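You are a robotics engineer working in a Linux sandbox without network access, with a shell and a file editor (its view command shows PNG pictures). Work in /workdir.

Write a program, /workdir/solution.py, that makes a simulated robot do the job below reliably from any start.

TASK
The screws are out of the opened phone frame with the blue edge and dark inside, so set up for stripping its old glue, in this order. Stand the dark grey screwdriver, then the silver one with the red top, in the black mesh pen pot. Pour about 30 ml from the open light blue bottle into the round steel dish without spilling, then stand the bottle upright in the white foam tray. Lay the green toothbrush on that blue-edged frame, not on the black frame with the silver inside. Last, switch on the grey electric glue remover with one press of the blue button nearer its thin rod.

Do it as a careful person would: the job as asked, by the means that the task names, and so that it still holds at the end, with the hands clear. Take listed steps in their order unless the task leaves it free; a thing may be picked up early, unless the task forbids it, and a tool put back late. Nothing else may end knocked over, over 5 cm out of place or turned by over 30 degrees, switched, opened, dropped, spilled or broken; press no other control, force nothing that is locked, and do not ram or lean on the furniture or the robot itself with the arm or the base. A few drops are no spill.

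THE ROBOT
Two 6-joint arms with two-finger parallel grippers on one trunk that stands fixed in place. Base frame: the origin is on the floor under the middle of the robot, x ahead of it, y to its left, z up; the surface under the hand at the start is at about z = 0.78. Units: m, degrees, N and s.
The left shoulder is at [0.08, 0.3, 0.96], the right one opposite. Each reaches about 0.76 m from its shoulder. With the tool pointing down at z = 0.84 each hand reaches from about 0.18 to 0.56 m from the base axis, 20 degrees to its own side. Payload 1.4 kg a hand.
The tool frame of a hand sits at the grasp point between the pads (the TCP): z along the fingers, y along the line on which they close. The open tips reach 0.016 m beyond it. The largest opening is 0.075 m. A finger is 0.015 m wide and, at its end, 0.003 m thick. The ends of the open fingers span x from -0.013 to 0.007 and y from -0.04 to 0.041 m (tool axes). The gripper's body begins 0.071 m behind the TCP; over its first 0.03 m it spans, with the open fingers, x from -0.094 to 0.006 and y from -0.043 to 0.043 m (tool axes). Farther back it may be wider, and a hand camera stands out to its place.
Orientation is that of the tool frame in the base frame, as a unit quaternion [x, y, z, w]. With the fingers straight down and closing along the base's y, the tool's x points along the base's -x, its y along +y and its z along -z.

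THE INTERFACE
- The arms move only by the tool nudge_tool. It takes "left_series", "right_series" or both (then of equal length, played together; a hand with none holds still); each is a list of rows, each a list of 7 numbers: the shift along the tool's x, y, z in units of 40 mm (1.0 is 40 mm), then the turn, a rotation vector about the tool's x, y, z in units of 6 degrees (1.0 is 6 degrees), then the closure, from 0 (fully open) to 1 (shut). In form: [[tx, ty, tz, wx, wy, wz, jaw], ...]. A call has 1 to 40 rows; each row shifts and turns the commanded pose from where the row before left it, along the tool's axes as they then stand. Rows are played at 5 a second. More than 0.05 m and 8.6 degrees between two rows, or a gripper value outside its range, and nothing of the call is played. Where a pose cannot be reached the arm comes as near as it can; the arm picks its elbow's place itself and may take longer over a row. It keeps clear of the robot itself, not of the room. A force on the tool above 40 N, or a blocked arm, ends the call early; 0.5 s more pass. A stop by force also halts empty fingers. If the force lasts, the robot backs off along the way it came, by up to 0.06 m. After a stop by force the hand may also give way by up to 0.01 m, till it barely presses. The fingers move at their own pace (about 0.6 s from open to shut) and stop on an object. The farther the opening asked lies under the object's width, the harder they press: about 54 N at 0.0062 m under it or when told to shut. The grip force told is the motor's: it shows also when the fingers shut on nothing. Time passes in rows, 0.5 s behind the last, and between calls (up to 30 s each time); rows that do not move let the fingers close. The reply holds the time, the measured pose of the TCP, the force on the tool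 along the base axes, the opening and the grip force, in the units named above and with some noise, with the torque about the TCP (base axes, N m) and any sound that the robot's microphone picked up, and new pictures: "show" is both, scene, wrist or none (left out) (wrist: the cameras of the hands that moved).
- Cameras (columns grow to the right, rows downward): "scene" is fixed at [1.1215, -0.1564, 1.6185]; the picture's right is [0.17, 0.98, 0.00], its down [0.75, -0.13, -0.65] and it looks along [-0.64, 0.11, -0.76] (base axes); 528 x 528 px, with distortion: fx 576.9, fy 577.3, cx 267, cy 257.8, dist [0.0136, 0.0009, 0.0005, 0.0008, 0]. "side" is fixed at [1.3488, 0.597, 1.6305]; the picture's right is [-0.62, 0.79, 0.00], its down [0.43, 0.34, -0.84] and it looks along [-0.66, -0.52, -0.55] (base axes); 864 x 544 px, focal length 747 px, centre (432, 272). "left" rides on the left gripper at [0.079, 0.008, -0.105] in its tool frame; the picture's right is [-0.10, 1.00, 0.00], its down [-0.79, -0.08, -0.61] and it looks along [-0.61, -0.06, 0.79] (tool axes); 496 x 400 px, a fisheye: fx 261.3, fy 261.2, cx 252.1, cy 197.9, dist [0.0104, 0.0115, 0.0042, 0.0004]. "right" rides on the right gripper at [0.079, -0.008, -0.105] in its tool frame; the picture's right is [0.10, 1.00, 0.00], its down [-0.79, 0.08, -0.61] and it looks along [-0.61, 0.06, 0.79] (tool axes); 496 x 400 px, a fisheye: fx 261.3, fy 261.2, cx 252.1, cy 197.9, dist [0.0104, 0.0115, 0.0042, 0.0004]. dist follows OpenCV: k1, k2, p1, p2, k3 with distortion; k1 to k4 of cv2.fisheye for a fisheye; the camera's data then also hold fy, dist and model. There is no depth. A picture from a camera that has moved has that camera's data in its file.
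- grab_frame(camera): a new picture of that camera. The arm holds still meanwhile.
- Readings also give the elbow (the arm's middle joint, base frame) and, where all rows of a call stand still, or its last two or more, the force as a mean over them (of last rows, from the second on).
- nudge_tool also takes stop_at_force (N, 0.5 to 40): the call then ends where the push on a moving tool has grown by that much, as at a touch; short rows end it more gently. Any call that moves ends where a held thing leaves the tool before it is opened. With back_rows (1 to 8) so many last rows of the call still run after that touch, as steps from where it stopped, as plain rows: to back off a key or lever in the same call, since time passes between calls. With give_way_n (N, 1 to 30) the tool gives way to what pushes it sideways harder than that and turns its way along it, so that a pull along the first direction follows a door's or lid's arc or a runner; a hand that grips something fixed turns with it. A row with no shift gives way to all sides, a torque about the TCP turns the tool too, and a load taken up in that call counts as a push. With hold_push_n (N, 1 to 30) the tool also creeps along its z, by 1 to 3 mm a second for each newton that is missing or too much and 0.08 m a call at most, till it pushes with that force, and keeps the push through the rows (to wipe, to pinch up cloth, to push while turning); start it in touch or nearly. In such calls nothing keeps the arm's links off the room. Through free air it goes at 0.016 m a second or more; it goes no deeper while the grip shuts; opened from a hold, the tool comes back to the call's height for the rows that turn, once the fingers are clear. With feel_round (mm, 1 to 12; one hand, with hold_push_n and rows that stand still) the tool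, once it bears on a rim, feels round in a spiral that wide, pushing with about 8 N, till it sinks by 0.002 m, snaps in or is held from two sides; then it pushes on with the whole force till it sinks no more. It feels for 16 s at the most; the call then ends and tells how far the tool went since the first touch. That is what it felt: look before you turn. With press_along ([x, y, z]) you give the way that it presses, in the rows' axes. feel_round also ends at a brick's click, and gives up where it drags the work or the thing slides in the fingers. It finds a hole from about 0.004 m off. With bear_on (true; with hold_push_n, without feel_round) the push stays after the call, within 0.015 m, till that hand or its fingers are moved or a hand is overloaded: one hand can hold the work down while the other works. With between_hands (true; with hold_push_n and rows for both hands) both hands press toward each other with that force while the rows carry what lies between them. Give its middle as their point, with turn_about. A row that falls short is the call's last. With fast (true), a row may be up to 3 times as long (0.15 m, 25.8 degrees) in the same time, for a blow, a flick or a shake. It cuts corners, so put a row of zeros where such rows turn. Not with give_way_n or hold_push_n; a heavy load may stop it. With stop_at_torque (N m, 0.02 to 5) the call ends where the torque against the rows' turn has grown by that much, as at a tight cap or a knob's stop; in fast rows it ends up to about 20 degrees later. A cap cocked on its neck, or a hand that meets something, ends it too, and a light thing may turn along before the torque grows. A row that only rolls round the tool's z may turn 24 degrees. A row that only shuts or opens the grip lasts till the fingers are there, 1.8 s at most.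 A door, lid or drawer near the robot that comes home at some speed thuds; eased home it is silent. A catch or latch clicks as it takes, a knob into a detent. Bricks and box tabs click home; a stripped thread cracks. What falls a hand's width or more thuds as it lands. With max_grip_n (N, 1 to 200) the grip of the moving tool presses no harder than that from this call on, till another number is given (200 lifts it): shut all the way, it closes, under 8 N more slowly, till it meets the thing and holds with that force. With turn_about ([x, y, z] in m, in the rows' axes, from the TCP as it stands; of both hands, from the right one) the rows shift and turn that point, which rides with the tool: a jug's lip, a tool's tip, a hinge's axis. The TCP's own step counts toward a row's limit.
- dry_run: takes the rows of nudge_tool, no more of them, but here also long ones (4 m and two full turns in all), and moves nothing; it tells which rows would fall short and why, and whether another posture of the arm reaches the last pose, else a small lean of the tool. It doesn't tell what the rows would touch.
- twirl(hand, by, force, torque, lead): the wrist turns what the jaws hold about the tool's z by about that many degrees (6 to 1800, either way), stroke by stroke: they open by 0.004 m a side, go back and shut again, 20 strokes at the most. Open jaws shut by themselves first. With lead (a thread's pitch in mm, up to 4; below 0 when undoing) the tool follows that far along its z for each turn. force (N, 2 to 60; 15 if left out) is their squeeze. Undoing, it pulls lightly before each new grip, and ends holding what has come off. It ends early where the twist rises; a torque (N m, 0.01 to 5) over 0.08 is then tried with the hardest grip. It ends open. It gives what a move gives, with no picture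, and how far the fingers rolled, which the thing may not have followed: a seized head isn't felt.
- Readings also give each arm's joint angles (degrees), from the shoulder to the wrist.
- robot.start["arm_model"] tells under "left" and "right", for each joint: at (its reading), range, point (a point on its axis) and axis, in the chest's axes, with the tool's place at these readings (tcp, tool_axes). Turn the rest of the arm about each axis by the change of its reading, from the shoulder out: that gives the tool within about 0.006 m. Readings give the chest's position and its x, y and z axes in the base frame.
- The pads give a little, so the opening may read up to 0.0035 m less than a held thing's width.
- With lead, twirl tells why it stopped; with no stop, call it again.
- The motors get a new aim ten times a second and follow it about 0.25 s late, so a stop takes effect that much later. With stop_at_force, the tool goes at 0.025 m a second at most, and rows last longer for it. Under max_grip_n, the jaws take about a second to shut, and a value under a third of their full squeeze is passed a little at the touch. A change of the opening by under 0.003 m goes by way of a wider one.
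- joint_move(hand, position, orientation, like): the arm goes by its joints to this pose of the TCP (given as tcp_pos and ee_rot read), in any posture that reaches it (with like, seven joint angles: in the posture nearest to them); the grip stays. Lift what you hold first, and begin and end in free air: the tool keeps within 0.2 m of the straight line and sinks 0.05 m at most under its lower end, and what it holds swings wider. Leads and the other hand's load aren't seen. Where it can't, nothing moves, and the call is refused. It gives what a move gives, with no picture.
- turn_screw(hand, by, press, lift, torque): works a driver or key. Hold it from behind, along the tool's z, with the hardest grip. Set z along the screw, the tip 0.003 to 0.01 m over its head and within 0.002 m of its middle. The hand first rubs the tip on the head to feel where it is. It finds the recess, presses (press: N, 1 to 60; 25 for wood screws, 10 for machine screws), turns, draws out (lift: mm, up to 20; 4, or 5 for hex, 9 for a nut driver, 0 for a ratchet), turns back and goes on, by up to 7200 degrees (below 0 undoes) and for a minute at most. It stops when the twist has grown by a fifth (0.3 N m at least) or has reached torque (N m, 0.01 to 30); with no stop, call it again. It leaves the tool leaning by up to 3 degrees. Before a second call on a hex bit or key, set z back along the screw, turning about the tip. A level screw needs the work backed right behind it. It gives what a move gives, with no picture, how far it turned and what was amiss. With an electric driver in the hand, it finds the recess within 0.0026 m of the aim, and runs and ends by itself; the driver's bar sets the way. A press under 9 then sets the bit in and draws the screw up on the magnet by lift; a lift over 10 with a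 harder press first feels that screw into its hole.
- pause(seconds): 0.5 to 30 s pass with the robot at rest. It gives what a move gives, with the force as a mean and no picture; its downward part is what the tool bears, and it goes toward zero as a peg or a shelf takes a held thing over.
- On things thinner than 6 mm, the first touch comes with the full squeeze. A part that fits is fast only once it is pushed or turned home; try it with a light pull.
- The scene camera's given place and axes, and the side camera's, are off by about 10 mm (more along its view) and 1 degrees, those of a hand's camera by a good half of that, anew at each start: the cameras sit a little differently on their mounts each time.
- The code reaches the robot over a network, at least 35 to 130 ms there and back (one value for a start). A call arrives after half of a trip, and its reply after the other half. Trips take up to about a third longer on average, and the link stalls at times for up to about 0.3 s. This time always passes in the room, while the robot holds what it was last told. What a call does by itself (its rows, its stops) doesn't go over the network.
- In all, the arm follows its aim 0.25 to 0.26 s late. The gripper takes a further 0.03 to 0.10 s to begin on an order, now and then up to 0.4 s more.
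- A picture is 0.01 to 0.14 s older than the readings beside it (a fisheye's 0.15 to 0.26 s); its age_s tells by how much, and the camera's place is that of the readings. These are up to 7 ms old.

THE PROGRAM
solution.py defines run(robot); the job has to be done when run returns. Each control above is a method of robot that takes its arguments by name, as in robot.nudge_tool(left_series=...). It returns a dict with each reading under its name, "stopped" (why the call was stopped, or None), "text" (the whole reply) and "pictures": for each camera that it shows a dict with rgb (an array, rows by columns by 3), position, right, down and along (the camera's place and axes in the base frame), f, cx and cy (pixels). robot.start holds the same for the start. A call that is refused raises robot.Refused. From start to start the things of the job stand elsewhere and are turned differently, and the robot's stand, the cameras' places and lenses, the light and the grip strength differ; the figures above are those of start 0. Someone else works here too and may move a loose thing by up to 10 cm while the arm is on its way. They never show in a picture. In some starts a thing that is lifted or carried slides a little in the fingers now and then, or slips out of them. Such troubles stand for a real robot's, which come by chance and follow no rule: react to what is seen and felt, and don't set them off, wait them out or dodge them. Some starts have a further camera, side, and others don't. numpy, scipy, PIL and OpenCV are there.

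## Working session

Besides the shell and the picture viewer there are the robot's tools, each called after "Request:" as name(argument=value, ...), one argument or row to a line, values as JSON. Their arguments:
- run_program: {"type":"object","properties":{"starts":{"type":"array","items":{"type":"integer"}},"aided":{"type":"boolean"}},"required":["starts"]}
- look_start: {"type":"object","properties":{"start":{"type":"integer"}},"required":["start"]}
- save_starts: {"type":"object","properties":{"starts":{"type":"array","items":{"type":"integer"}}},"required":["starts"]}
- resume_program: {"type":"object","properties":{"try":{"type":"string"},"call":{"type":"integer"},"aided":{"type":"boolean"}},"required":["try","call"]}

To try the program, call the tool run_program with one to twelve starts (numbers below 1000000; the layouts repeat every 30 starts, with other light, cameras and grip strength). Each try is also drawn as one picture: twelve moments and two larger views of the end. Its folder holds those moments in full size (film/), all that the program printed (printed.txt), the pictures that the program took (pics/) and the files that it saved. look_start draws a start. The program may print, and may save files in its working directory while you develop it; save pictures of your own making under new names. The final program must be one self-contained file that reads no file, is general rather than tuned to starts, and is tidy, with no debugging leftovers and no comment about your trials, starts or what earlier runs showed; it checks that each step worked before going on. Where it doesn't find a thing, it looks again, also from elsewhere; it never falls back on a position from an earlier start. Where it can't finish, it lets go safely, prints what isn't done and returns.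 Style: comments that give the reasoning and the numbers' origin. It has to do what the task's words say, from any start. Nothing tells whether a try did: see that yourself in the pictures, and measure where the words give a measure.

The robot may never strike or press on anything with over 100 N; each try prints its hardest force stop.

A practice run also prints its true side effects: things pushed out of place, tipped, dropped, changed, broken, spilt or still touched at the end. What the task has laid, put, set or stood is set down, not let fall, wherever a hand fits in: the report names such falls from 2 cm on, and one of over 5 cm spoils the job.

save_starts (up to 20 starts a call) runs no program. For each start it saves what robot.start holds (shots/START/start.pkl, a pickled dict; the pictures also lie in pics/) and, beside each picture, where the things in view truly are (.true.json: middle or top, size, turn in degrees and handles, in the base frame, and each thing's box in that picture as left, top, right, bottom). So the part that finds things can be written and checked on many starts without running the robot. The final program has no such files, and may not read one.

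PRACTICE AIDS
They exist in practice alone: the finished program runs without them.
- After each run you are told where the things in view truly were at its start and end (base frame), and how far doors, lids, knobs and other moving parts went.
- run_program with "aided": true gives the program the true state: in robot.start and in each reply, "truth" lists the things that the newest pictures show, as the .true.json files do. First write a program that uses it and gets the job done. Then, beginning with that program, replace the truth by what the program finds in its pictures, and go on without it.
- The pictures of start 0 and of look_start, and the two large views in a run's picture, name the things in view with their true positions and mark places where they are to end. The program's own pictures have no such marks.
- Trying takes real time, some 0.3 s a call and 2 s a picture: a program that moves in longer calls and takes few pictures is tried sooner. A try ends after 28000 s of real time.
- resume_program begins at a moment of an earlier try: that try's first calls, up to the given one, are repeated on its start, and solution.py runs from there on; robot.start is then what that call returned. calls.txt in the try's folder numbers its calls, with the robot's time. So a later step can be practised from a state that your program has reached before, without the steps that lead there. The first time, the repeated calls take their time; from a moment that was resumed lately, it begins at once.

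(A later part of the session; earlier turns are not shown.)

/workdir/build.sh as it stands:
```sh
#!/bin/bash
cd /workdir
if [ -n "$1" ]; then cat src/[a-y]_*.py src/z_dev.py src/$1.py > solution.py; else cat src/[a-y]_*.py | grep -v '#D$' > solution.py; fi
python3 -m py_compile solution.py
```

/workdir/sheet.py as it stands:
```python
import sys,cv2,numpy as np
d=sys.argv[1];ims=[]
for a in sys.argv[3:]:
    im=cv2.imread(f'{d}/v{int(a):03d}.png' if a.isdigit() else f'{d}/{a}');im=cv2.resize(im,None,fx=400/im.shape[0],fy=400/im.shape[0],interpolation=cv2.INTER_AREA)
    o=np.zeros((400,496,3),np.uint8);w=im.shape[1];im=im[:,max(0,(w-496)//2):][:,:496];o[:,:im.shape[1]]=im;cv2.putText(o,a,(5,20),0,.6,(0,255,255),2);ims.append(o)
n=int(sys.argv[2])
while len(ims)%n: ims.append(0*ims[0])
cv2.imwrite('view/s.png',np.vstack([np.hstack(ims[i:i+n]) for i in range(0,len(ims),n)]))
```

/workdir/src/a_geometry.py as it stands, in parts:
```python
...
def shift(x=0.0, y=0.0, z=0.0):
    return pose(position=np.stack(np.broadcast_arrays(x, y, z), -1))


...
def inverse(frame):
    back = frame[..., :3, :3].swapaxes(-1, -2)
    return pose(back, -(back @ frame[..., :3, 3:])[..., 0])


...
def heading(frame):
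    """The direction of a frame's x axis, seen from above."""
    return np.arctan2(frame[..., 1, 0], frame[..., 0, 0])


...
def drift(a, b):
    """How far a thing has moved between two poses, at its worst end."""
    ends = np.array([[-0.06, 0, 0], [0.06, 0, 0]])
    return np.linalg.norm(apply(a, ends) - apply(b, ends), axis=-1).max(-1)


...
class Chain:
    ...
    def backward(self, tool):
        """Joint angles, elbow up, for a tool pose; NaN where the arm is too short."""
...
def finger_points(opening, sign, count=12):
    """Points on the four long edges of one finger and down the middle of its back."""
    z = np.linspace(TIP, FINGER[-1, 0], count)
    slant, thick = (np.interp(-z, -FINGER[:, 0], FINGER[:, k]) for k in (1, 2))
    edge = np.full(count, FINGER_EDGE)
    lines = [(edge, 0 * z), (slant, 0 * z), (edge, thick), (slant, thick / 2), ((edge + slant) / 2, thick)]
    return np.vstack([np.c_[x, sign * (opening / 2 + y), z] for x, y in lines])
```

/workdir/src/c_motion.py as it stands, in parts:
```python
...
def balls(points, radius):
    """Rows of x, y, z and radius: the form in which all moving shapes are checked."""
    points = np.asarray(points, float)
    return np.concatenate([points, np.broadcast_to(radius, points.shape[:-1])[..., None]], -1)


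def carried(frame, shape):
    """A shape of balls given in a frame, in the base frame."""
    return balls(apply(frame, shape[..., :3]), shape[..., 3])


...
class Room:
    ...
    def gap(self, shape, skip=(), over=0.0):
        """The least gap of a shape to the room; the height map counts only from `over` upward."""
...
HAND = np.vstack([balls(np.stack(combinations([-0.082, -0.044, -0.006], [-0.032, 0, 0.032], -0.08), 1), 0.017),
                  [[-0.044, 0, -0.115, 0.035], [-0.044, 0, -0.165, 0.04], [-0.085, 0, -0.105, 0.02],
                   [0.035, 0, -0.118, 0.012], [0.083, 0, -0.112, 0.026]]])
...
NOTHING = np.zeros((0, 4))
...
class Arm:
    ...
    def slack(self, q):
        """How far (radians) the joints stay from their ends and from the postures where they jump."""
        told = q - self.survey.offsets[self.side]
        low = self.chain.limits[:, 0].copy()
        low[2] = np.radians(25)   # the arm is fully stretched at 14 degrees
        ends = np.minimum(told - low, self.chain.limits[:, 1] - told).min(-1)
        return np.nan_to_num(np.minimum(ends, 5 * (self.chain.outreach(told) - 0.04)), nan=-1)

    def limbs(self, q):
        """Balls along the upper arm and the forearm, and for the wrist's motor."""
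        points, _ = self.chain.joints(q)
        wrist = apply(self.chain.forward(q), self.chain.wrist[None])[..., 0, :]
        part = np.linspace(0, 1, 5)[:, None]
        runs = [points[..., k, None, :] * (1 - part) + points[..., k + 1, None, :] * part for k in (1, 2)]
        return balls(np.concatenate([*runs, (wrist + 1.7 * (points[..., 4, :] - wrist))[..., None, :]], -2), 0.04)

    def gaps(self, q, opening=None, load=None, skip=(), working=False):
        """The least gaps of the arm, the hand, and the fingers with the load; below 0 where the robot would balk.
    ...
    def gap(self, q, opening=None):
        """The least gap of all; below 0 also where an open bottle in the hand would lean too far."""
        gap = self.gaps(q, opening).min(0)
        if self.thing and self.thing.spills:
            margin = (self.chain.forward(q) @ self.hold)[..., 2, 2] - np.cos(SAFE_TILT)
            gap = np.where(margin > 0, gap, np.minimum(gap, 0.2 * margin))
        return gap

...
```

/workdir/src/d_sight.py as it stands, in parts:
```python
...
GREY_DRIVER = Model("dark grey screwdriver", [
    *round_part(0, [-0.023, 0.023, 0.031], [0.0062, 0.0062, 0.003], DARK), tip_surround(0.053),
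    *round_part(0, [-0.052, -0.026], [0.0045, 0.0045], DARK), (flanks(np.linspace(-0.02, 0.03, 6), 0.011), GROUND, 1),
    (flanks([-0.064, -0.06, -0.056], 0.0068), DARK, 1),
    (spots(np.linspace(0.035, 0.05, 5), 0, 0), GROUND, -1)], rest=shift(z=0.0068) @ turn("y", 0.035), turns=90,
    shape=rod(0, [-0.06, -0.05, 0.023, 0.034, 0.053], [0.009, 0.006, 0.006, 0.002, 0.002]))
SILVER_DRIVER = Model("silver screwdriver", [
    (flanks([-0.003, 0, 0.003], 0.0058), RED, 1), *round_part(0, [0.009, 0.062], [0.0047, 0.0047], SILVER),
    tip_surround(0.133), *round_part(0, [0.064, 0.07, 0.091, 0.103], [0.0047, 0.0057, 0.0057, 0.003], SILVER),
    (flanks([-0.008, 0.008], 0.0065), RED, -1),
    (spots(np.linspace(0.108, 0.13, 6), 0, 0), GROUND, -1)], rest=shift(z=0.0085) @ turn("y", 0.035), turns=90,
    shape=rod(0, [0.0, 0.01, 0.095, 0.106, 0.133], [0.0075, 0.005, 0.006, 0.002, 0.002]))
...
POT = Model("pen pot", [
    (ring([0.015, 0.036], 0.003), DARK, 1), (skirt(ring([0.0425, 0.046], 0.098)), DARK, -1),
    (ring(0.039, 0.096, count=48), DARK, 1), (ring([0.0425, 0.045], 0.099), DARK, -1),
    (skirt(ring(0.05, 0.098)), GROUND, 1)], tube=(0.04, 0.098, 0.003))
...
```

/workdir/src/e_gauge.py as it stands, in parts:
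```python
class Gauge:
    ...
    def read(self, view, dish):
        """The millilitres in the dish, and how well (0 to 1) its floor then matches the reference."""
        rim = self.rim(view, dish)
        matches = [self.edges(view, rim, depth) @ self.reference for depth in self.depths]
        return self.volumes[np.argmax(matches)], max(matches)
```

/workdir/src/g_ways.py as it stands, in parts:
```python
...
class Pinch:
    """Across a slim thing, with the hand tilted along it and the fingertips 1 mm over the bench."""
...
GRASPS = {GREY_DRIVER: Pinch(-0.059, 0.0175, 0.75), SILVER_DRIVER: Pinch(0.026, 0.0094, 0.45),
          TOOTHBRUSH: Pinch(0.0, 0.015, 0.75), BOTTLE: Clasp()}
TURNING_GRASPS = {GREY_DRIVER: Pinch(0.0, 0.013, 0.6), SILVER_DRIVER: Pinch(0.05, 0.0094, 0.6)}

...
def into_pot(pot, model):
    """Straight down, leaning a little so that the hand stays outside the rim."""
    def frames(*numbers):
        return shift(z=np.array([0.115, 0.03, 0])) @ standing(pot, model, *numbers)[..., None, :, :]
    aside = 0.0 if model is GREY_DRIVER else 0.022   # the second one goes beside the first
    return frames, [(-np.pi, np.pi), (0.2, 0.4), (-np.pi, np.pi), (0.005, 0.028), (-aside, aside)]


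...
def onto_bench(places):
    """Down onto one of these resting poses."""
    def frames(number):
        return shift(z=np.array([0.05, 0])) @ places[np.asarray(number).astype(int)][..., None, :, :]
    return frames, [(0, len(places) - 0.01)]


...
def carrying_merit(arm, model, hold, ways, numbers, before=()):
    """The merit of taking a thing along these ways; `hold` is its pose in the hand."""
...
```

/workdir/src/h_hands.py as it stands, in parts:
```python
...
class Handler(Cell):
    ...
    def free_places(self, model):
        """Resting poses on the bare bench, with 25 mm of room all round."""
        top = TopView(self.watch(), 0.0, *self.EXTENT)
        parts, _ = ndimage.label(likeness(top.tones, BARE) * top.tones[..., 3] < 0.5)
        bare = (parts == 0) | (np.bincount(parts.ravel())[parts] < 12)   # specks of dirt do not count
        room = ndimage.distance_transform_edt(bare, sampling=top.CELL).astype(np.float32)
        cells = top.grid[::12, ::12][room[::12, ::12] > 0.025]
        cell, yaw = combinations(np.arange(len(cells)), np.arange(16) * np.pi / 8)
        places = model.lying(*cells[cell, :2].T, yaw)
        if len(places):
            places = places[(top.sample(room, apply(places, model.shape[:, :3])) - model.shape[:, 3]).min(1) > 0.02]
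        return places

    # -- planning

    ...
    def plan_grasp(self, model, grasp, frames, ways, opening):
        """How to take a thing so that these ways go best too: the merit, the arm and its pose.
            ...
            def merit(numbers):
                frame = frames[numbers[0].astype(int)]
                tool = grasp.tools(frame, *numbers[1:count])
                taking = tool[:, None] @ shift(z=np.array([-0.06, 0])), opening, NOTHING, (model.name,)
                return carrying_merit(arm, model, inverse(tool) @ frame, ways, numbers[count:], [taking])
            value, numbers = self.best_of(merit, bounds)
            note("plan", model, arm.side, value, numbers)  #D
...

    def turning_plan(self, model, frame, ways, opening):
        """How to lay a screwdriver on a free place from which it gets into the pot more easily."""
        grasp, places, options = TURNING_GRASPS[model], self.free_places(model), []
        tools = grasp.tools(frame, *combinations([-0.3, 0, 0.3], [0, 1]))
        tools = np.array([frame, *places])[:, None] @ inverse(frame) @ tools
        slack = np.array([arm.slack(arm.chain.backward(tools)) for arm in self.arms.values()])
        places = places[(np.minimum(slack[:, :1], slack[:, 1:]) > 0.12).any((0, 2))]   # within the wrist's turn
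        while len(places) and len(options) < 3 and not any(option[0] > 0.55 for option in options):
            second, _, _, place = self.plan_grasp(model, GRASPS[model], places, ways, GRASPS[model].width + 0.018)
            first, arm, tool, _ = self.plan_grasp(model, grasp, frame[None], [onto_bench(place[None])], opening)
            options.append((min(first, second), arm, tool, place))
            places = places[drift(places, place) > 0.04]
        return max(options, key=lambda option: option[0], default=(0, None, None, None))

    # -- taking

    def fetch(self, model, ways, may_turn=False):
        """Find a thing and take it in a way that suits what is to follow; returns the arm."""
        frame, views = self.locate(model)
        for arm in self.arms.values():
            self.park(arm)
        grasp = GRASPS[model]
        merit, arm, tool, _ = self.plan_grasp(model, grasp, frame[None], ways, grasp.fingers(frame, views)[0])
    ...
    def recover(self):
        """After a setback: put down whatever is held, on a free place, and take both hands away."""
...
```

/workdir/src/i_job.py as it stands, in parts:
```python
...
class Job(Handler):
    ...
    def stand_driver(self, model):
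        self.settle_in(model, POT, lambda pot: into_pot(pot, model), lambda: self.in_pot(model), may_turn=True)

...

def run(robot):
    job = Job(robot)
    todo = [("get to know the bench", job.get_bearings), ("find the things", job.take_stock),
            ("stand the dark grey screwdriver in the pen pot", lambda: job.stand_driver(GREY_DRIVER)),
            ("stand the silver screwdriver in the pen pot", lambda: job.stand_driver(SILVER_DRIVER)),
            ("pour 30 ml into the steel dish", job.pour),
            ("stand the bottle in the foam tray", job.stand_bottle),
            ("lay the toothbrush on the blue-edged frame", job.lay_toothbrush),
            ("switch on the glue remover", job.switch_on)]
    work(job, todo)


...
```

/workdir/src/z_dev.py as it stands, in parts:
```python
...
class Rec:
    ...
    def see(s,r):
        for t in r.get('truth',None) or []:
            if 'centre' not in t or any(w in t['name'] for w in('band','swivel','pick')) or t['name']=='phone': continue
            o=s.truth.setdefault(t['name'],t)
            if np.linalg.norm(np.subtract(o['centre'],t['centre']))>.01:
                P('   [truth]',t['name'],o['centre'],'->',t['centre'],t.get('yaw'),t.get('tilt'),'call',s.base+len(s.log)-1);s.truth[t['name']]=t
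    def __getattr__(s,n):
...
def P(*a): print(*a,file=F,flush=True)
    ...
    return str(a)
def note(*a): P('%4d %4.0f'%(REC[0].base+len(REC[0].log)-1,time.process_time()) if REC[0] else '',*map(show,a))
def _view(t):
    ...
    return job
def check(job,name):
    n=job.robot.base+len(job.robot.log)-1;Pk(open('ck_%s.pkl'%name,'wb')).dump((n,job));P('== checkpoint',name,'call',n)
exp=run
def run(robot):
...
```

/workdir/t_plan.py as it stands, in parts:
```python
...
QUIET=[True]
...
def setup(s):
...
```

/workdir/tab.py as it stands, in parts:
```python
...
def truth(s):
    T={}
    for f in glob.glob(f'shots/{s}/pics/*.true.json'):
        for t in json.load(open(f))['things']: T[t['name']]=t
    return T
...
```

```bash
cd /workdir && cat > t_turn.py <<'EOF'
from t_plan import *
def why(arm,legs):
    for tools,opening,load,skip in legs:
        tools=tools.reshape(-1,4,4);load=load.reshape(-1,4)
        for T in tools:
            q=arm.chain.backward(T);limbs=arm.limbs(q);room=arm.room
            fing=carried(T,balls(np.vstack([finger_points(opening, sign, 10) for sign in (-1, 1)]), 0.0))
            f=lambda sh,*a:'%4.0f'%(1000*room.gap(sh,*a)) if len(sh) else '   -'
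            print('   tcp',np.round(T[:3,3]*1000),'tilt %3.0f'%np.degrees(np.arccos(-T[2,2])),'q',np.round(np.degrees(q)),'slack %.2f'%arm.slack(q),'gaps',np.round(1000*arm.gaps(q,opening,load,skip,True)),'body',f(carried(T,HAND[:-2])),'cam',f(carried(T,HAND[-2:])),'limb',f(limbs[4:]),'fing',f(fing,skip,.04),'load',f(carried(T,load),skip,.04))
if __name__=='__main__':
  for s in map(int,sys.argv[1:]):
    j=setup(s);pl=j.places;m=GREY_DRIVER;print(s,'driver',pl[m][:2,3],np.degrees(heading(pl[m])),'pot',pl[POT][:2,3],'free',len(j.free_places(m)))
    QUIET[0]=False
    v,arm,tool,place=j.turning_plan(m,pl[m],[into_pot(pl[POT],m)],.031)
    hold=inverse(tool)@pl[m];print(place[:2,3],np.degrees(heading(place)))
    why(arm,[(np.array([tool,tool@shift(z=-.06)]),.031,NOTHING,()),(place@inverse(hold),.03,carried(hold,m.shape),())])
EOF
export OMP_NUM_THREADS=1 OPENBLAS_NUM_THREADS=1; (python3 t_turn.py 5 17 > o0.txt 2>&1 &  python3 t_turn.py 3 22 > o1.txt 2>&1; wait); cat o0.txt o1.txt | cut -c1-220 | grep -v "right -1"; python3 -c "
import pickle,numpy as np
s=pickle.load(open('/workdir/shots/0/start.pkl','rb'));print(s['arm_model']['left']['range'])"
```

```text
5 driver [0.395 0.214] 125.00000000000001 pot [0.401 0.098] free 1009
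    plan dark grey screwdriver left 1.13 [13.12 -0.27  0.79 -0.29  0.2   3.12  0.02  0.  ]
    plan dark grey screwdriver right 0.64 [8.09 0.58 0.27 3.04 0.24 2.17 0.01 0.  ]
    plan dark grey screwdriver left 0.04 [0.17 0.23 0.61 0.39]
    plan dark grey screwdriver left 1.08 [49.06 -0.19  0.69 -0.06  0.2   3.14  0.02  0.  ]
    plan dark grey screwdriver right 0.65 [ 8.92  0.58  0.23 -3.13  0.2   2.06  0.02  0.  ]
    plan dark grey screwdriver left 0.04 [0.82 0.22 0.87 0.36]
    plan dark grey screwdriver left 1.05 [ 7.29 -0.26  0.81 -0.67  0.2   3.09  0.02  0.  ]
    plan dark grey screwdriver right 0.62 [30.64  0.59  0.47 -3.14  0.24  2.09  0.01  0.  ]
    plan dark grey screwdriver left -0.2 [0.   0.2  0.6  0.32]
[0.482 0.144] -90.00000000000001
   tcp [393. 216. 798.] tilt  13 q [ 15.  26. 116.  28.  82. -40.] slack 1.04 gaps [87.  2.  1.] body    2 cam   82 limb   87 fing    1 load    -
   tcp [386. 227. 856.] tilt  13 q [ 13.  17. 113.  40.  81. -41.] slack 0.83 gaps [141.  61.  52.] body   61 cam  141 limb  141 fing   52 load    -
   tcp [482. 141. 798.] tilt  13 q [ 20.  49.  76.  60. 102. 110.] slack 0.13 gaps [97.  1.  7.] body    1 cam   37 limb   97 fing    7 load   38
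17 driver [0.345 0.264] 125.00000000000001 pot [0.389 0.121] free 1979
    plan dark grey screwdriver left 1.15 [ 4.25 -0.36  0.88 -0.05  0.2  -3.14  0.02  0.  ]
    plan dark grey screwdriver right 0.05 [14.04  0.75  0.29 -1.31  0.26 -1.94  0.02  0.  ]
    plan dark grey screwdriver left 0.27 [0.97 0.01 0.79 0.71]
    plan dark grey screwdriver left 1.12 [15.45 -0.29  0.63  0.34  0.2  -3.14  0.02  0.  ]
    plan dark grey screwdriver right -0.02 [11.31 -0.37  0.87 -0.06  0.2  -1.51  0.02  0.  ]
    plan dark grey screwdriver left -0.18 [ 0.19 -0.12  0.83  0.53]
    plan dark grey screwdriver left 1.07 [20.44 -0.28  0.51 -0.29  0.2  -3.14  0.02  0.  ]
    plan dark grey screwdriver right 0.05 [11.91  0.75  0.33 -3.14  0.2   2.09  0.02  0.  ]
    plan dark grey screwdriver left -0.26 [0.82 0.28 1.   0.11]
[0.392 0.252] -67.49999999999999
   tcp [344. 265. 797.] tilt   1 q [ 13.  23. 121.  35.  90. -42.] slack 0.92 gaps [68.  7. 13.] body    7 cam  102 limb   68 fing   13 load    -
   tcp [344. 265. 857.] tilt   1 q [ 13.  16. 116.  48.  90. -42.] slack 0.69 gaps [120.  48.  43.] body   48 cam  162 limb  120 fing   43 load    -
   tcp [392. 251. 797.] tilt   1 q [  2.  24. 121.  36.  91. 114.] slack 0.06 gaps [120.  12.  40.] body   69 cam   12 limb  120 fing   41 load   40
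3 driver [0.395 0.164] 125.00000000000001 pot [0.391 0.036] free 1408
    plan dark grey screwdriver left 1.1 [12.7  -0.27  0.82 -1.45  0.2   3.14  0.02  0.  ]
    plan dark grey screwdriver right 0.76 [26.66  0.48  0.21  1.89  0.2   3.14  0.01  0.  ]
    plan dark grey screwdriver left 0.25 [0.4  0.18 0.72 0.68]
    plan dark grey screwdriver left 0.99 [26.27 -0.17  0.52 -1.1   0.22  3.14  0.02  0.  ]
    plan dark grey screwdriver right 0.86 [73.72  0.51  0.4  -0.52  0.29 -2.92  0.02  0.  ]
    plan dark grey screwdriver left 0.2 [0.48 0.17 0.82 0.93]
    plan dark grey screwdriver left 0.96 [ 0.    0.01  0.67 -0.65  0.23 -3.14  0.02  0.  ]
    plan dark grey screwdriver right 0.89 [46.76  0.51  0.25 -0.5   0.24 -2.96  0.01  0.  ]
    plan dark grey screwdriver left 1.61 [0.15 0.54 0.85 0.51]
[0.428 0.18 ] 135.0
   tcp [392. 169. 798.] tilt  31 q [ 17.  20. 129.   6.  72. -34.] slack 0.80 gaps [123.  42.  41.] body   42 cam   45 limb  123 fing   41 load    -
   tcp [374. 194. 849.] tilt  31 q [ 13.   7. 130.  19.  70. -38.] slack 0.79 gaps [178.  97.  92.] body   97 cam   97 limb  178 fing   92 load    -
   tcp [424. 184. 798.] tilt  31 q [ 14.  23. 124.   6.  75. -27.] slack 0.89 gaps [139.  45.  40.] body   59 cam   45 limb  139 fing   41 load   40
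22 driver [0.395 0.214] 125.00000000000001 pot [0.407 0.106] free 1274
    plan dark grey screwdriver left 1.13 [31.23 -0.27  0.83 -0.28  0.21  3.14  0.02  0.  ]
    plan dark grey screwdriver right 0.78 [46.77  0.51  0.22  2.63  0.31  2.55  0.02  0.  ]
    plan dark grey screwdriver left -0.17 [ 0.88 -0.03  0.89  0.71]
    plan dark grey screwdriver left 1.09 [51.66 -0.22  0.62 -0.42  0.2  -3.14  0.02  0.  ]
    plan dark grey screwdriver right 0.6 [76.81  0.54  0.11  2.26  0.32  2.81  0.02  0.  ]
    plan dark grey screwdriver left 0.16 [0.92 0.29 0.85 0.69]
    plan dark grey screwdriver left 1.07 [ 5.98 -0.32  0.79  0.11  0.2   3.14  0.02  0.  ]
    plan dark grey screwdriver right 0.81 [22.8   0.54  0.38  2.52  0.24  2.63  0.02  0.  ]
    plan dark grey screwdriver left -0.17 [ 0.64 -0.03  0.92  0.47]
[0.5   0.108] -90.00000000000001
   tcp [393. 217. 798.] tilt  17 q [ 13.  24. 119.  25.  79. -40.] slack 0.98 gaps [88.  4.  5.] body    4 cam   76 limb   88 fing    5 load    -
   tcp [383. 231. 856.] tilt  17 q [ 11.  15. 116.  37.  79. -42.] slack 0.89 gaps [143.  64.  53.] body   64 cam  133 limb  143 fing   53 load    -
   tcp [500. 105. 798.] tilt  17 q [ 24.  59.  57.  71. 105. 115.] slack 0.05 gaps [104.   7.  16.] body    7 cam   64 limb  104 fing   16 load   40
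[[-148.0, 173.0], [-88.0, 118.0], [0.0, 0.0], [2.0, 175.0], [-88.0, 88.0], [2.0, 178.0], [-118.0, 118.0]]
```

```bash
cd /workdir && python3 - <<'EOF'
def sub(path, old, new, count=1):
    s=open(path).read(); assert s.count(old)>=1, (path, old); open(path,'w').write(s.replace(old,new,count))
def cut(path, a, b, new=''):
    s=open(path).read(); i=s.index(a); j=s.index(b,i); open(path,'w').write(s[:i]+new+s[j:])
open('src/g_ways.py','a').write('''

def fetching_merit(arm, model, frame, tool, opening, ways, numbers):
    """The merit of grasping a thing at `frame` with the hand at `tool`, and then taking it along these ways."""
    taking = tool[:, None] @ shift(z=np.array([-0.06, 0])), opening, NOTHING, (model.name,)
    return carrying_merit(arm, model, inverse(tool) @ frame, ways, numbers, [taking])
''')
sub('src/g_ways.py','Pinch(0.0, 0.013, 0.6)','Pinch(0.005, 0.013, 0.6)')
p='src/h_hands.py'
sub(p,'''                tool = grasp.tools(frame, *numbers[1:count])
                taking = tool[:, None] @ shift(z=np.array([-0.06, 0])), opening, NOTHING, (model.name,)
                return carrying_merit(arm, model, inverse(tool) @ frame, ways, numbers[count:], [taking])
''','''                tool = grasp.tools(frame, *numbers[1:count])
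                return fetching_merit(arm, model, frame, tool, opening, ways, numbers[count:])
''')
cut(p,'    def turning_plan(','    # -- taking','''    def turning_plan(self, model, frame, ways, opening):
        """How to lay a screwdriver on a free place from which it gets into the pot more easily."""
        places = self.free_places(model)
        if not len(places):
            return 0, None, None, None
        grasps = [(arm, TURNING_GRASPS[model].tools(frame, tilt, flip))
                  for arm in self.arms.values() for tilt in (-0.3, 0, 0.3, 0.55) for flip in (0, 1)]
        merits = np.array([fetching_merit(arm, model, frame, np.tile(tool, (len(places), 1, 1)), opening,
                                          [onto_bench(places)], [np.arange(len(places))]) for arm, tool in grasps])
        easy = merits.max(0) >= min(0.7, merits.max() - 0.1)
        second, _, _, place = self.plan_grasp(model, GRASPS[model], places[easy], ways, GRASPS[model].width + 0.018)
        merits = merits[:, drift(places, place).argmin()]
        return min(merits.max(), second), *grasps[merits.argmax()], place

''')
sub(p,'''        return places

    # -- planning''','''        return self.random.permutation(places)

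    # -- planning''')
EOF
export OMP_NUM_THREADS=1 OPENBLAS_NUM_THREADS=1; (timeout 560 python3 t_plan.py 3 5 7 12 14 > o0.txt 2>&1 &  timeout 560 python3 t_plan.py 15 17 20 21 22 28 > o1.txt 2>&1; wait); cat o0.txt o1.txt
```

```text
3 dark l 0.18 (turn 0.95) at 0.43 0.18 135 l 0.96 | silv l 0.50 | bott r 0.66 look 0.17 az 149 tilt 46 rows 9 slack 0.30 jump 0.07 | gree l 1.02 | 36s
5 dark l -0.16 (turn 0.92) at 0.45 0.23 135 l 0.96 | silv l 0.50 | bott r 0.31 look 0.17 az 149 tilt 46 rows 32 slack 0.42 jump 0.07 | gree l 1.11 | 39s
7 dark l -0.01 (turn 0.82) at 0.36 0.31 90 l 1.10 | silv l 0.50 | bott r 0.66 look 0.17 az 149 tilt 46 rows 9 slack 0.36 jump 0.07 | gree l 1.03 | 37s
12 dark l -0.30 (turn 0.90) at 0.46 0.27 135 l 0.94 | silv l 0.49 | bott r 0.27 look 0.17 az 149 tilt 46 rows 32 slack 0.27 jump 0.07 | gree l 1.13 | 46s
14 dark l 0.32 (turn 0.81) at 0.41 0.29 67 l 1.14 | silv l 0.50 | bott r 0.56 look 0.17 az 164 tilt 55 rows 26 slack 0.41 jump 0.07 | gree l 1.04 | 42s
15 dark r 0.45 | silv r 0.06 (turn 0.52) at 0.37 -0.41 67 r 0.56 | bott r 0.76 look 0.18 az 110 tilt 45 rows 24 slack 0.48 jump 0.07 | gree r 1.11 | 43s
17 dark l 0.29 (turn 0.83) at 0.41 0.25 135 l 0.84 | silv l 0.50 | bott r 0.68 look 0.18 az -68 tilt 43 rows 39 slack 0.34 jump 0.07 | gree l 1.13 | 36s
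20 dark l 0.19 (turn 0.92) at 0.39 0.36 90 l 1.15 | silv l 0.49 | bott r 0.31 look 0.18 az -167 tilt 49 rows 29 slack 0.36 jump 0.07 | gree l 1.11 | 45s
21 dark l 0.30 (turn 0.98) at 0.41 0.27 135 l 0.98 | silv l 0.51 | bott r 0.57 look 0.17 az 149 tilt 45 rows 34 slack 0.26 jump 0.08 | gree l 1.13 | 43s
22 dark l -0.11 (turn 0.89) at 0.46 0.22 135 l 0.90 | silv l 0.50 | bott r 0.50 look 0.17 az -133 tilt 55 rows 11 slack 0.35 jump 0.07 | gree l 1.11 | 42s
28 dark l 0.06 (turn 0.72) at 0.48 0.23 -90 l 1.09 | silv l 0.49 | bott r 0.65 look 0.17 az 149 tilt 46 rows 8 slack 0.26 jump 0.07 | gree l 1.13 | 36s
```

```bash
cd /workdir && python3 - <<'EOF'
p='src/i_job.py';s=open(p).read();i=s.index('\n\ndef run(robot)')
s=s[:i]+'''
    # -- the whole

    def work(self, todo):
        """Do the steps in their order. After a setback a step begins again, from what is then seen."""
        setbacks = 0
        while todo and setbacks < 5:
            task, step = todo[0]
            try:
                if setbacks:
                    self.recover()
                else: check(self, str(len(STEPS) - len(todo)))  #D
                step(self)
                print("Done:", task)
                todo, setbacks = todo[1:], 0
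            except (Setback, self.robot.Refused) as trouble:
                print(f"Could not {task}: {trouble}.")
                note("SETBACK", trouble)  #D
                setbacks += 1
        try:
            self.recover()
        except (Setback, self.robot.Refused) as trouble:
            print(f"The hands could not be cleared: {trouble}.")
        for task, _ in todo:
            print("Not done:", task)


STEPS = [("get to know the bench", Job.get_bearings),
         ("find the things", Job.take_stock),
         ("stand the dark grey screwdriver in the pen pot", lambda job: job.stand_driver(GREY_DRIVER)),
         ("stand the silver screwdriver in the pen pot", lambda job: job.stand_driver(SILVER_DRIVER)),
         ("pour 30 ml into the steel dish", Job.pour),
         ("stand the bottle in the foam tray", Job.stand_bottle),
         ("lay the toothbrush on the blue-edged frame", Job.lay_toothbrush),
         ("switch on the glue remover", Job.switch_on)]


def run(robot):
    Job(robot).work(STEPS)
'''
open(p,'w').write(s)
p='src/z_dev.py';s=open(p).read()
s=s.replace("""            if 'centre' not in t or any(w in t['name'] for w in('band','swivel','pick')) or t['name']=='phone': continue
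            o=s.truth.setdefault(t['name'],t)
            if np.linalg.norm(np.subtract(o['centre'],t['centre']))>.01:
                P('   [truth]',t['name'],o['centre'],'->',t['centre'],t.get('yaw'),t.get('tilt'),'call',s.base+len(s.log)-1);s.truth[t['name']]=t""",
"""            if 'centre' not in t or any(w in t['name'] for w in('band','swivel','pick','pin','phone screw')) or t['name']=='phone': continue
            o=s.truth.setdefault(t['name'],t)
            if np.linalg.norm(np.subtract(o['centre'],t['centre']))>.004:
                P('   [truth]',t['name'],o['centre'],'->',t['centre'],t.get('yaw'),t.get('tilt'),'call',s.base+len(s.log)-1);s.truth[t['name']]=t""")
s=s.replace("def check(job,name):\n    n=","def check(job,name):\n    if name in '01': return\n    n=")
s=s.replace("def note(*a): P('%4d %4.0f'%(REC[0].base+len(REC[0].log)-1,time.process_time())","T0=time.time()\ndef note(*a): P('%4d %4.0f %4.0f'%(REC[0].base+len(REC[0].log)-1,time.process_time(),time.time()-T0)")
open(p,'w').write(s)
EOF
./build.sh z_full; git add -A src *.py *.sh >/dev/null 2>&1; git commit -qm "full pipeline" 2>&1 | tail -1; df -h /workdir | tail -1; du -sh runs
```

```text
bash: line 195: git: command not found
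/dev/vda        252G  2.8G   79G   4% /
1.2G	runs
```

Request:
run_program(
  starts=[5,15],
  aided=true,
)

```text
start 5: the program ran to its end; ended at 519 s after 219 calls; force stops 0; side effects: none; picture: runs/020_start5/film.png
truly, at the start (base frame, m): grey precision screwdriver middle [0.395, 0.214, 0.787], turned 125.0 degrees; pen pot middle [0.401, 0.098, 0.829], turned 5.0 degrees; silver precision screwdriver middle [0.486, 0.312, 0.786], turned -148.0 degrees; alcohol bottle middle [0.637, -0.267, 0.841], turned 0.0 degrees; steel screw dish middle [0.61, -0.131, 0.792], turned 82.0 degrees; foam screen tray top [0.72, -0.27, 0.784], turned -90.0 degrees; cleaning toothbrush middle [0.528, 0.218, 0.786], turned -56.0 degrees; blue phone frame middle [0.448, -0.08, 0.786], turned -123.0 degrees; glue remover power button middle [0.454, -0.171, 0.807], slid to -0.0 (shut 0.0, open 0.002); black phone frame middle [0.433, -0.344, 0.784], turned -90.0 degrees; glue remover speed button middle [0.413, -0.173, 0.807], slid to -0.0 (shut 0.0, open 0.002); contact cleaner can middle [0.446, -0.447, 0.896], turned 154.0 degrees; electric glue remover middle [0.421, -0.173, 0.794], turned 3.0 degrees; peeled screen film middle [0.511, -0.263, 0.78], its own corners [[0.436, -0.217, 0.78], [0.428, -0.283, 0.78], [0.588, -0.315, 0.78], [0.591, -0.243, 0.781]], 100% lying open; screen glue tube middle [0.517, 0.366, 0.79], turned -138.0 degrees; grey screwdriver swivel top middle [0.429, 0.165, 0.789], turned to -0.0 degrees (shut 0.0, open 360.0)
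truly, at the end (base frame, m): grey precision screwdriver middle [0.402, 0.106, 0.829], turned 130.0 degrees; pen pot middle [0.401, 0.097, 0.829], turned 5.0 degrees; silver precision screwdriver middle [0.396, 0.091, 0.837], turned 133.0 degrees; alcohol bottle middle [0.637, -0.267, 0.841], turned 0.0 degrees; steel screw dish middle [0.61, -0.131, 0.792], turned 82.0 degrees; foam screen tray top [0.72, -0.27, 0.784], turned -90.0 degrees; cleaning toothbrush middle [0.528, 0.217, 0.786], turned -56.0 degrees; blue phone frame middle [0.448, -0.08, 0.786], turned -123.0 degrees; contact cleaner spray button middle [0.446, -0.447, 1.021], slid to -0.0 (shut 0.0, open 0.002); contact cleaner can middle [0.446, -0.447, 0.896], turned 154.0 degrees; grey screwdriver swivel top middle [0.422, 0.082, 0.88], turned to 0.4 degrees (shut 0.0, open 360.0); silver screwdriver swivel top middle [0.422, 0.062, 0.894], turned to -4.4 degrees (shut 0.0, open 360.0); glue remover speed button middle [0.413, -0.173, 0.807], slid to -0.0 (shut 0.0, open 0.002); black phone frame middle [0.433, -0.344, 0.784], turned -90.0 degrees; electric glue remover middle [0.421, -0.173, 0.794], turned 3.0 degrees; phone middle [0.445, 0.46, 0.784], turned -82.0 degrees
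truly, parts that move: glue remover power button slides from 0 (shut) to 2 (open) mm: -0 at the start, -0 to -0 on the way, -0 at the end; glue remover speed button slides from 0 (shut) to 2 (open) mm: -0 at the start, -0 to -0 on the way, -0 at the end; grey screwdriver swivel top turns from 0 (shut) to 360 (open) degrees: -0 at the start, -3.7 to 1.6 on the way, 0.4 at the end; glue remover rod turns from 0 (shut) to 360 (open) degrees: 0 at the start, 0 to 0 on the way, 0 at the end; contact cleaner spray button slides from 0 (shut) to 2 (open) mm: -0 at the start, -0 to -0 on the way, -0 at the end; screen heater dial turns from 0 (shut) to 180 (open) degrees: 0 at the start, 0 to 0 on the way, 0 at the end; silver screwdriver swivel top turns from 0 (shut) to 360 (open) degrees: -0 at the start, -4.6 to -0 on the way, -4.4 at the end; tweezers spring leg turns from 0 (shut) to 3 (open) degrees: -0 at the start, -0 to -0 on the way, -0 at the end
Done: get to know the bench
Done: find the things
Done: stand the dark grey screwdriver in the pen pot
Done: stand the silver screwdriver in the pen pot
Could not pour 30 ml into the steel dish: the light blue bottle is no longer where it was.
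Could not pour 30 ml into the steel dish: no hand can get a close view.
Could not pour 30 ml into the steel dish: the light blue bottle is no longer where it was.
Could not pour 30 ml into the steel dish: the light blue bottle is no longer where it was.
Could not pour 30 ml into the steel dish: the light blue bottle is no longer where it was.
Not done: pour 30 ml into the steel dish
Not done: stand the bottle in the foam tray
Not done: lay the toothbrush on the blue-edged frame
Not done: switch on the glue remover

start 15: the program ran to its end; ended at 16 s after 23 calls; force stops 0; side effects: none; picture: runs/020_start15/film.png
truly, at the start (base frame, m): grey precision screwdriver middle [0.395, -0.163, 0.787], turned 80.0 degrees; pen pot middle [0.296, -0.272, 0.829], turned -20.0 degrees; silver precision screwdriver middle [0.528, -0.158, 0.786], turned 167.0 degrees; alcohol bottle middle [0.252, -0.626, 0.841], turned -44.0 degrees; steel screw dish middle [0.332, -0.573, 0.792], turned -135.0 degrees; foam screen tray top [0.283, -0.735, 0.784], turned -135.0 degrees; cleaning toothbrush middle [0.492, -0.255, 0.786], turned -101.0 degrees; blue phone frame middle [0.224, -0.406, 0.786], turned -169.0 degrees; work mat middle [0.225, -0.424, 0.781], turned -135.0 degrees; grey screwdriver swivel top middle [0.385, -0.222, 0.789], turned to -0.0 degrees (shut 0.0, open 360.0); electric glue remover middle [0.139, -0.449, 0.793], turned -42.0 degrees; glue remover rod middle [0.216, -0.517, 0.794], turned to 0.0 degrees (shut 0.0, open 360.0); tweezers spring leg middle [0.353, -0.489, 0.785], turned to -0.0 degrees (shut 0.0, open 3.0); steel tweezers middle [0.356, -0.488, 0.781], turned -164.0 degrees; orange rubber band middle [0.44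, -0.409, 0.782]; orange rubber band middle [0.43, -0.437, 0.781]
truly, at the end (base frame, m): grey precision screwdriver middle [0.395, -0.163, 0.787], turned 80.0 degrees; pen pot middle [0.296, -0.272, 0.829], turned -20.0 degrees; silver precision screwdriver middle [0.528, -0.158, 0.786], turned 167.0 degrees; alcohol bottle middle [0.252, -0.626, 0.841], turned -44.0 degrees; steel screw dish middle [0.332, -0.573, 0.792], turned -135.0 degrees; foam screen tray top [0.283, -0.735, 0.784], turned -135.0 degrees; cleaning toothbrush middle [0.492, -0.255, 0.786], turned -101.0 degrees; blue phone frame middle [0.224, -0.406, 0.786], turned -169.0 degrees; work mat middle [0.225, -0.424, 0.781], turned -135.0 degrees; grey screwdriver swivel top middle [0.385, -0.222, 0.789], turned to -0.0 degrees (shut 0.0, open 360.0); electric glue remover middle [0.139, -0.449, 0.793], turned -42.0 degrees; glue remover rod middle [0.216, -0.517, 0.794], turned to 0.0 degrees (shut 0.0, open 360.0); tweezers spring leg middle [0.353, -0.489, 0.785], turned to -0.0 degrees (shut 0.0, open 3.0); steel tweezers middle [0.356, -0.488, 0.781], turned -164.0 degrees; orange rubber band middle [0.44, -0.409, 0.782]; orange rubber band middle [0.43, -0.437, 0.781]
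truly, parts that move: grey screwdriver swivel top turns from 0 (shut) to 360 (open) degrees: -0 at the start, -0 to -0 on the way, -0 at the end; glue remover rod turns from 0 (shut) to 360 (open) degrees: 0 at the start, 0 to 0 on the way, 0 at the end; tweezers spring leg turns from 0 (shut) to 3 (open) degrees: -0 at the start, -0 to -0 on the way, -0 at the end
Could not get to know the bench: the left arm cannot leave its start posture.
Could not get to know the bench: the left arm did not finish its move (left hand out of reach, approached as far as the arm can).
Could not get to know the bench: the left arm did not finish its move (left hand out of reach, approached as far as the arm can).
Could not get to know the bench: the left arm did not finish its move (left hand out of reach, approached as far as the arm can).
Could not get to know the bench: the left arm did not finish its move (left hand out of reach, approached as far as the arm can).
The hands could not be cleared: the left arm did not finish its move (left hand out of reach, approached as far as the arm can).
Not done: get to know the bench
Not done: find the things
Not done: stand the dark grey screwdriver in the pen pot
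Not done: stand the silver screwdriver in the pen pot
Not done: pour 30 ml into the steel dish
Not done: stand the bottle in the foam tray
Not done: lay the toothbrush on the blue-edged frame
Not done: switch on the glue remover
```

```bash
cd /workdir; cut -c1-190 runs/020_start5/out.txt | grep -v "right -1[01]"; python3 - <<'EOF'
import pickle
L=pickle.load(open('/workdir/runs/020_start15/log.pkl','rb'))
print(L[0][2]['text'][:900])
for n,k,r in L[1:5]: print(n,len(k.get('left_series',[])),r['text'][:600],'\n')
EOF
```

```text
== checkpoint 2 call 36
  40   58  271 locate pen pot 0.8938 (394.9 104.5 780.0 |0) <v001 left> <v002 left>
  44   58  287 locate dark grey screwdriver 0.8891 (389.1 220.4 786.8 |127) <v003 left> <v004 left>
  45   61  294 plan dark grey screwdriver left -0.1593 [0.401 0.434 0.949 0.516 0.4   3.142 0.017 0.   ]
  47   64  304 plan dark grey screwdriver left 0.9554 [ 8.552 -0.083  0.866  0.204  0.201  3.133  0.016  0.   ]
  47   64  305 plan dark grey screwdriver right 0.6683 [19.184  0.552  0.395 -3.139  0.223  2.086  0.023  0.   ]
  49   64  314 hover dark grey screwdriver 0.8439 (390.1 217.6 786.8 |128) 0.0034 <v005 left>
  53   64  321 down dark grey screwdriver 0.0010 (381.1 229.0 798.1 |127)
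  54   64  322 shut dark grey screwdriver 0.0125
   [truth] grey precision screwdriver [0.395, 0.214, 0.787] -> [0.389, 0.214, 0.819] 125.0 3 call 55
  56   64  328 hold dark grey screwdriver 0.0125 <v006 left> (-2.9 -0.0 15.7 |-0)
  56   65  329 way dark grey screwdriver left 1.6670 [0.312]
   [truth] grey precision screwdriver [0.389, 0.214, 0.819] -> [0.402, 0.332, 0.84] -115.0 4 call 57
  59   65  348 hold dark grey screwdriver 0.0125 <v007 left> (-2.9 -0.0 15.7 |-0)
   [truth] grey precision screwdriver [0.402, 0.332, 0.84] -> [0.403, 0.334, 0.799] -114.0 4 call 60
   [truth] grey precision screwdriver [0.403, 0.334, 0.799] -> [0.4, 0.335, 0.788] -114.0 4 call 61
  62   65  354 put dark grey screwdriver 0.0008 0.0125 <v008 left>
  69   66  370 locate dark grey screwdriver 0.9321 (388.6 343.8 786.8 |-113) <v009 left> <v010 left>
  70   67  377 plan dark grey screwdriver left 0.9253 [ 0.879 -0.065  0.822  0.175  0.2    3.142  0.017  0.   ]
  72   67  385 hover dark grey screwdriver 0.9618 (389.5 345.0 786.8 |-113) 0.0015 <v011 left>
  77   67  392 down dark grey screwdriver 0.0008 (411.6 396.8 796.5 |-113)
  78   67  394 shut dark grey screwdriver 0.0175
   [truth] grey precision screwdriver [0.4, 0.335, 0.788] -> [0.396, 0.333, 0.82] -112.0 3 call 79
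  80   67  400 hold dark grey screwdriver 0.0172 <v012 left> (55.9 0.0 13.8 |-0)
  80   68  401 way dark grey screwdriver left 1.0544 [-1.233  0.202  3.142  0.017  0.   ]
   [truth] grey precision screwdriver [0.396, 0.333, 0.82] -> [0.393, 0.108, 0.953] 107.0 77 call 81
  83   68  425 hold dark grey screwdriver 0.0172 <v013 left> (55.9 0.0 13.8 |-0)
  85   69  427 there? pen pot 0.6644 0.0022 <v014 left> <v015 scene> <v016 side>
   [truth] grey precision screwdriver [0.393, 0.108, 0.953] -> [0.393, 0.107, 0.846] 105.0 77 call 86
   [truth] grey precision screwdriver [0.393, 0.107, 0.846] -> [0.395, 0.106, 0.839] 105.0 78 call 87
  89   69  438 put dark grey screwdriver 0.0004 0.0172 <v017 left>
  91   69  441 there? pen pot 0.5968 0.0080 <v018 left> <v019 scene> <v020 side>
   [truth] grey precision screwdriver [0.395, 0.106, 0.839] -> [0.397, 0.093, 0.832] 106.0 64 call 92
  96   69  456 in pot dark grey screwdriver 0.8523 [-1.414  0.458  0.02 ] (395.7 104.0 780.0 |0) <v021 left>
== checkpoint 3 call 96
 100   70  466 locate pen pot 0.8979 (395.7 104.9 780.0 |0) <v022 left> <v023 left>
 104   70  478 locate silver screwdriver 0.9470 (533.9 358.0 788.5 |-147) <v024 left> <v025 left>
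 105   78  489 plan silver screwdriver left 0.5416 [ 0.616  0.006  1.    -1.87   0.204 -2.711  0.022  0.015]
 107   78  502 hover silver screwdriver 0.9729 (532.5 359.2 788.5 |-147) 0.0025 <v026 left>
 113   78  513 down silver screwdriver 0.0009 (510.8 342.0 797.2 |-147)
 114   78  515 shut silver screwdriver 0.0086
   [truth] silver precision screwdriver [0.486, 0.312, 0.786] -> [0.484, 0.309, 0.817] -148.0 4 call 115
 116   78  522 hold silver screwdriver 0.0086 <v027 left> (-26.7 0.0 9.0 |-0)
 116   79  523 way silver screwdriver left 0.5637 [-1.002  0.2    2.864  0.021 -0.016]
   [truth] silver precision screwdriver [0.484, 0.309, 0.817] -> [0.38, 0.1, 0.968] 116.0 78 call 117
   [truth] silver precision screwdriver [0.38, 0.1, 0.968] -> [0.378, 0.097, 0.962] 117.0 78 call 118
 119   79  546 hold silver screwdriver 0.0086 <v028 left> (-26.7 0.0 9.0 |-0)
 121   80  549 there? pen pot 0.6652 0.0022 <v029 left> <v030 scene> <v031 side>
   [truth] silver precision screwdriver [0.378, 0.097, 0.962] -> [0.378, 0.096, 0.861] 117.0 78 call 122
   [truth] silver precision screwdriver [0.378, 0.096, 0.861] -> [0.379, 0.096, 0.852] 115.0 78 call 123
 124   80  559 put silver screwdriver 0.0004 0.0086 <v032 left>
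 126   80  562 there? pen pot 0.6001 0.0089 <v033 left> <v034 scene> <v035 side>
   [truth] grey precision screwdriver [0.397, 0.093, 0.832] -> [0.402, 0.106, 0.829] 130.0 91 call 127
   [truth] silver precision screwdriver [0.379, 0.096, 0.852] -> [0.396, 0.091, 0.837] 133.0 68 call 127
 131   80  578 in pot silver screwdriver 0.8530 [-0.992  0.54   0.03 ] (395.1 103.8 780.0 |0) <v036 left>
== checkpoint 4 call 131
 136   81  601 locate steel dish 0.9307 (609.4 -116.9 780.0 |0) <v037 right> <v038 right>
 140   81  615 locate white foam tray 0.9305 (719.1 -258.2 780.0 |-89) <v039 right> <v040 right>
 144   84  638 locate light blue bottle 0.4812 (419.6 -590.8 780.0 |0) <v041 right> <v042 right>
 146   85  643 moved? light blue bottle 0.5827 (605.5 -723.8 780.0 |0)
 149   86  655 guess light blue bottle 0.8038 (640.1 -256.4 780.0 |0)
 153   87  675 locate light blue bottle 0.8039 (639.1 -252.7 780.0 |0) <v043 right> <v044 right>
 154   87  680 plan light blue bottle left -11.0000 [ 0.794 -1.782  0.998  0.08  -2.97   2.245 -0.455  0.079  0.02   3.061]
 154   97  690 plan light blue bottle right 0.4837 [ 0.274  0.605  1.033  0.079  1.958 -1.432  0.536  0.077  0.025  1.633]
 156   97  709 hover light blue bottle 0.4919 (641.0 -257.0 780.0 |0) 0.0047 <v045 right>
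 156   97  709 SETBACK the light blue bottle is no longer where it was
 162   97  730 locate steel dish 0.9303 (609.6 -116.0 780.0 |0) <v046 right> <v047 right>
 164   98  744 SETBACK no hand can get a close view
 170   98  768 locate steel dish 0.9153 (609.6 -117.4 780.0 |0) <v048 right> <v049 right>
 174   99  786 locate white foam tray 0.9171 (720.8 -259.9 780.0 |-90) <v050 right> <v051 right>
 178  100  803 locate light blue bottle 0.7614 (640.2 -253.3 780.0 |0) <v052 right> <v053 right>
 179  100  809 plan light blue bottle left -11.0000 [ 0.973  0.083  0.923  0.064 -0.679 -2.985  0.469  0.073 -0.002  0.647]
 179  112  821 plan light blue bottle right 0.4896 [ 0.761 -0.861  1.022  0.08  -1.714  1.669  0.438  0.078  0.024  3.097]
 181  112  846 hover light blue bottle 0.5665 (649.4 -257.7 780.0 |0) 0.0102 <v054 right>
 181  112  846 SETBACK the light blue bottle is no longer where it was
 187  113  872 locate steel dish 0.9238 (609.8 -116.6 780.0 |0) <v055 right> <v056 right>
 192  113  892 locate white foam tray 0.8743 (722.2 -258.1 780.0 |-89) <v057 right> <v058 left>
 197  114  913 locate light blue bottle 0.8003 (640.7 -250.5 780.0 |0) <v059 right> <v060 right>
 198  114  917 plan light blue bottle left -11.0000 [ 0.987 -2.717  0.99   0.057  2.614 -0.315  0.124  0.084 -0.022 -2.25 ]
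 198  125  928 plan light blue bottle right 0.5146 [ 0.197 -0.6    1.036  0.08   1.9    0.156  0.165  0.083  0.023  2.839]
 200  125  948 hover light blue bottle 0.5617 (651.6 -253.7 780.0 |0) 0.0114 <v061 right>
 200  125  948 SETBACK the light blue bottle is no longer where it was
 206  125  974 locate steel dish 0.9277 (610.0 -116.8 780.0 |0) <v062 right> <v063 right>
 210  126  989 locate white foam tray 0.9108 (719.7 -254.3 780.0 |-89) <v064 right> <v065 right>
 214  126 1003 locate light blue bottle 0.7900 (640.7 -255.4 780.0 |0) <v066 right> <v067 right>
 215  127 1008 plan light blue bottle left -11.0000 [ 0.609  2.882  1.07   0.074 -2.58   0.04   0.399  0.067  0.001 -2.063]
 215  136 1017 plan light blue bottle right 0.3955 [ 0.766 -0.355  1.062  0.08  -1.321  1.335 -0.485  0.09   0.025  2.626]
 217  136 1032 hover light blue bottle 0.4553 (642.6 -250.1 780.0 |0) 0.0056 <v068 right>
 217  136 1032 SETBACK the light blue bottle is no longer where it was
time: 0.0
left_tcp_pos: [0.2489, 0.3139, 0.8801]
left_ee_rot: [0.124, 0.929, 0.055, 0.345]
left_ft_force: [-0.4, 0.2, -0.1]
left_ft_torque: [0.01, 0.07, -0.01]
left_grip_width: 0.075
left_grip_force: 0.1
left_joint angles: [0.4, -51.3, 0.0, 163.2, 27.2, 91.2, -15.2]
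left_elbow: [-0.126, 0.301, 1.125]
right_tcp_pos: [0.2489, -0.3121, 0.8798]
right_ee_rot: [-0.128, 0.928, -0.049, 0.346]
right_ft_force: [1.5, -0.7, -0.2]
right_ft_torque: [0.01, 0.05, 0.06]
right_grip_width: 0.075
right_grip_force: 0.1
right_joint angles: [0.0, -51.2, 0.0, 163.2, 27.1, 90.2, -15.7]
right_elbow: [-0.126, -0.2999, 1.1251]
chest position: [-0.0024, 0.0086, 0.96]
chest axes: [[1.0, 0.0001, 0.0028], [-0.0001, 1.0, -0.0098], [-0.0028, 0.0098, 0.9999]]
dry_run 15 left hand would fall short: row 1, 2, 3, 4, 5, 6, 7, 8, 9, 10, 11, 12, 13, 14, 15 (row 1: the arm would meet the robot's body; short by 0.036 m and 0.0 degrees; another posture of the arm reaches the last pose) 

dry_run 16 left hand would fall short: row 1, 2, 3, 4, 5, 6, 7, 8, 9, 10, 11, 12, 13, 14, 15, 16 (row 1: the arm would meet the robot's body; short by 0.022 m and 6.0 degrees; another posture of the arm reaches the last pose) 

dry_run 17 left hand would fall short: row 3, 4, 5, 6, 7, 8, 9, 10, 11, 12, 13, 14, 15, 16, 17 (row 3: the arm would meet the robot's body; short by 0.029 m and 3.0 degrees; another posture of the arm reaches the last pose) 

nudge_tool 5 time: 1.2
left_tcp_pos: [0.2488, 0.3136, 0.8802]
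left_ee_rot: [0.124, 0.929, 0.055, 0.345]
left_ft_force: [-0.3, -0.3, -0.7]
left_ft_torque: [-0.02, -0.02, 0.0]
left_grip_width: 0.075
left_grip_force: 0.0
left_joint angles: [0.4, -51.3, 0.0, 163.2, 27.2, 91.2, -15.2]
left_elbow: [-0.126, 0.301, 1.125]
left hand out of reach, approached as far as the arm can: row 1 (row 1: the arm would meet the robot's body; short by 0.008 m and 0.0 degrees)
right_tcp_pos: [0.2488, -0.3121, 0.8795]
right_ee_rot: [-0.128, 0.929, -0.049, 0.345]
right_ft_force: [-0.1, 0.4, -0.5]
right_ft_torque: [-0.01, -0.01, 0. 
```

```bash
cd /workdir && python3 sheet.py runs/020_start5 4 41 43 44 45 52 53 54 61 66 67 68 36
```

```text
(no output)
```

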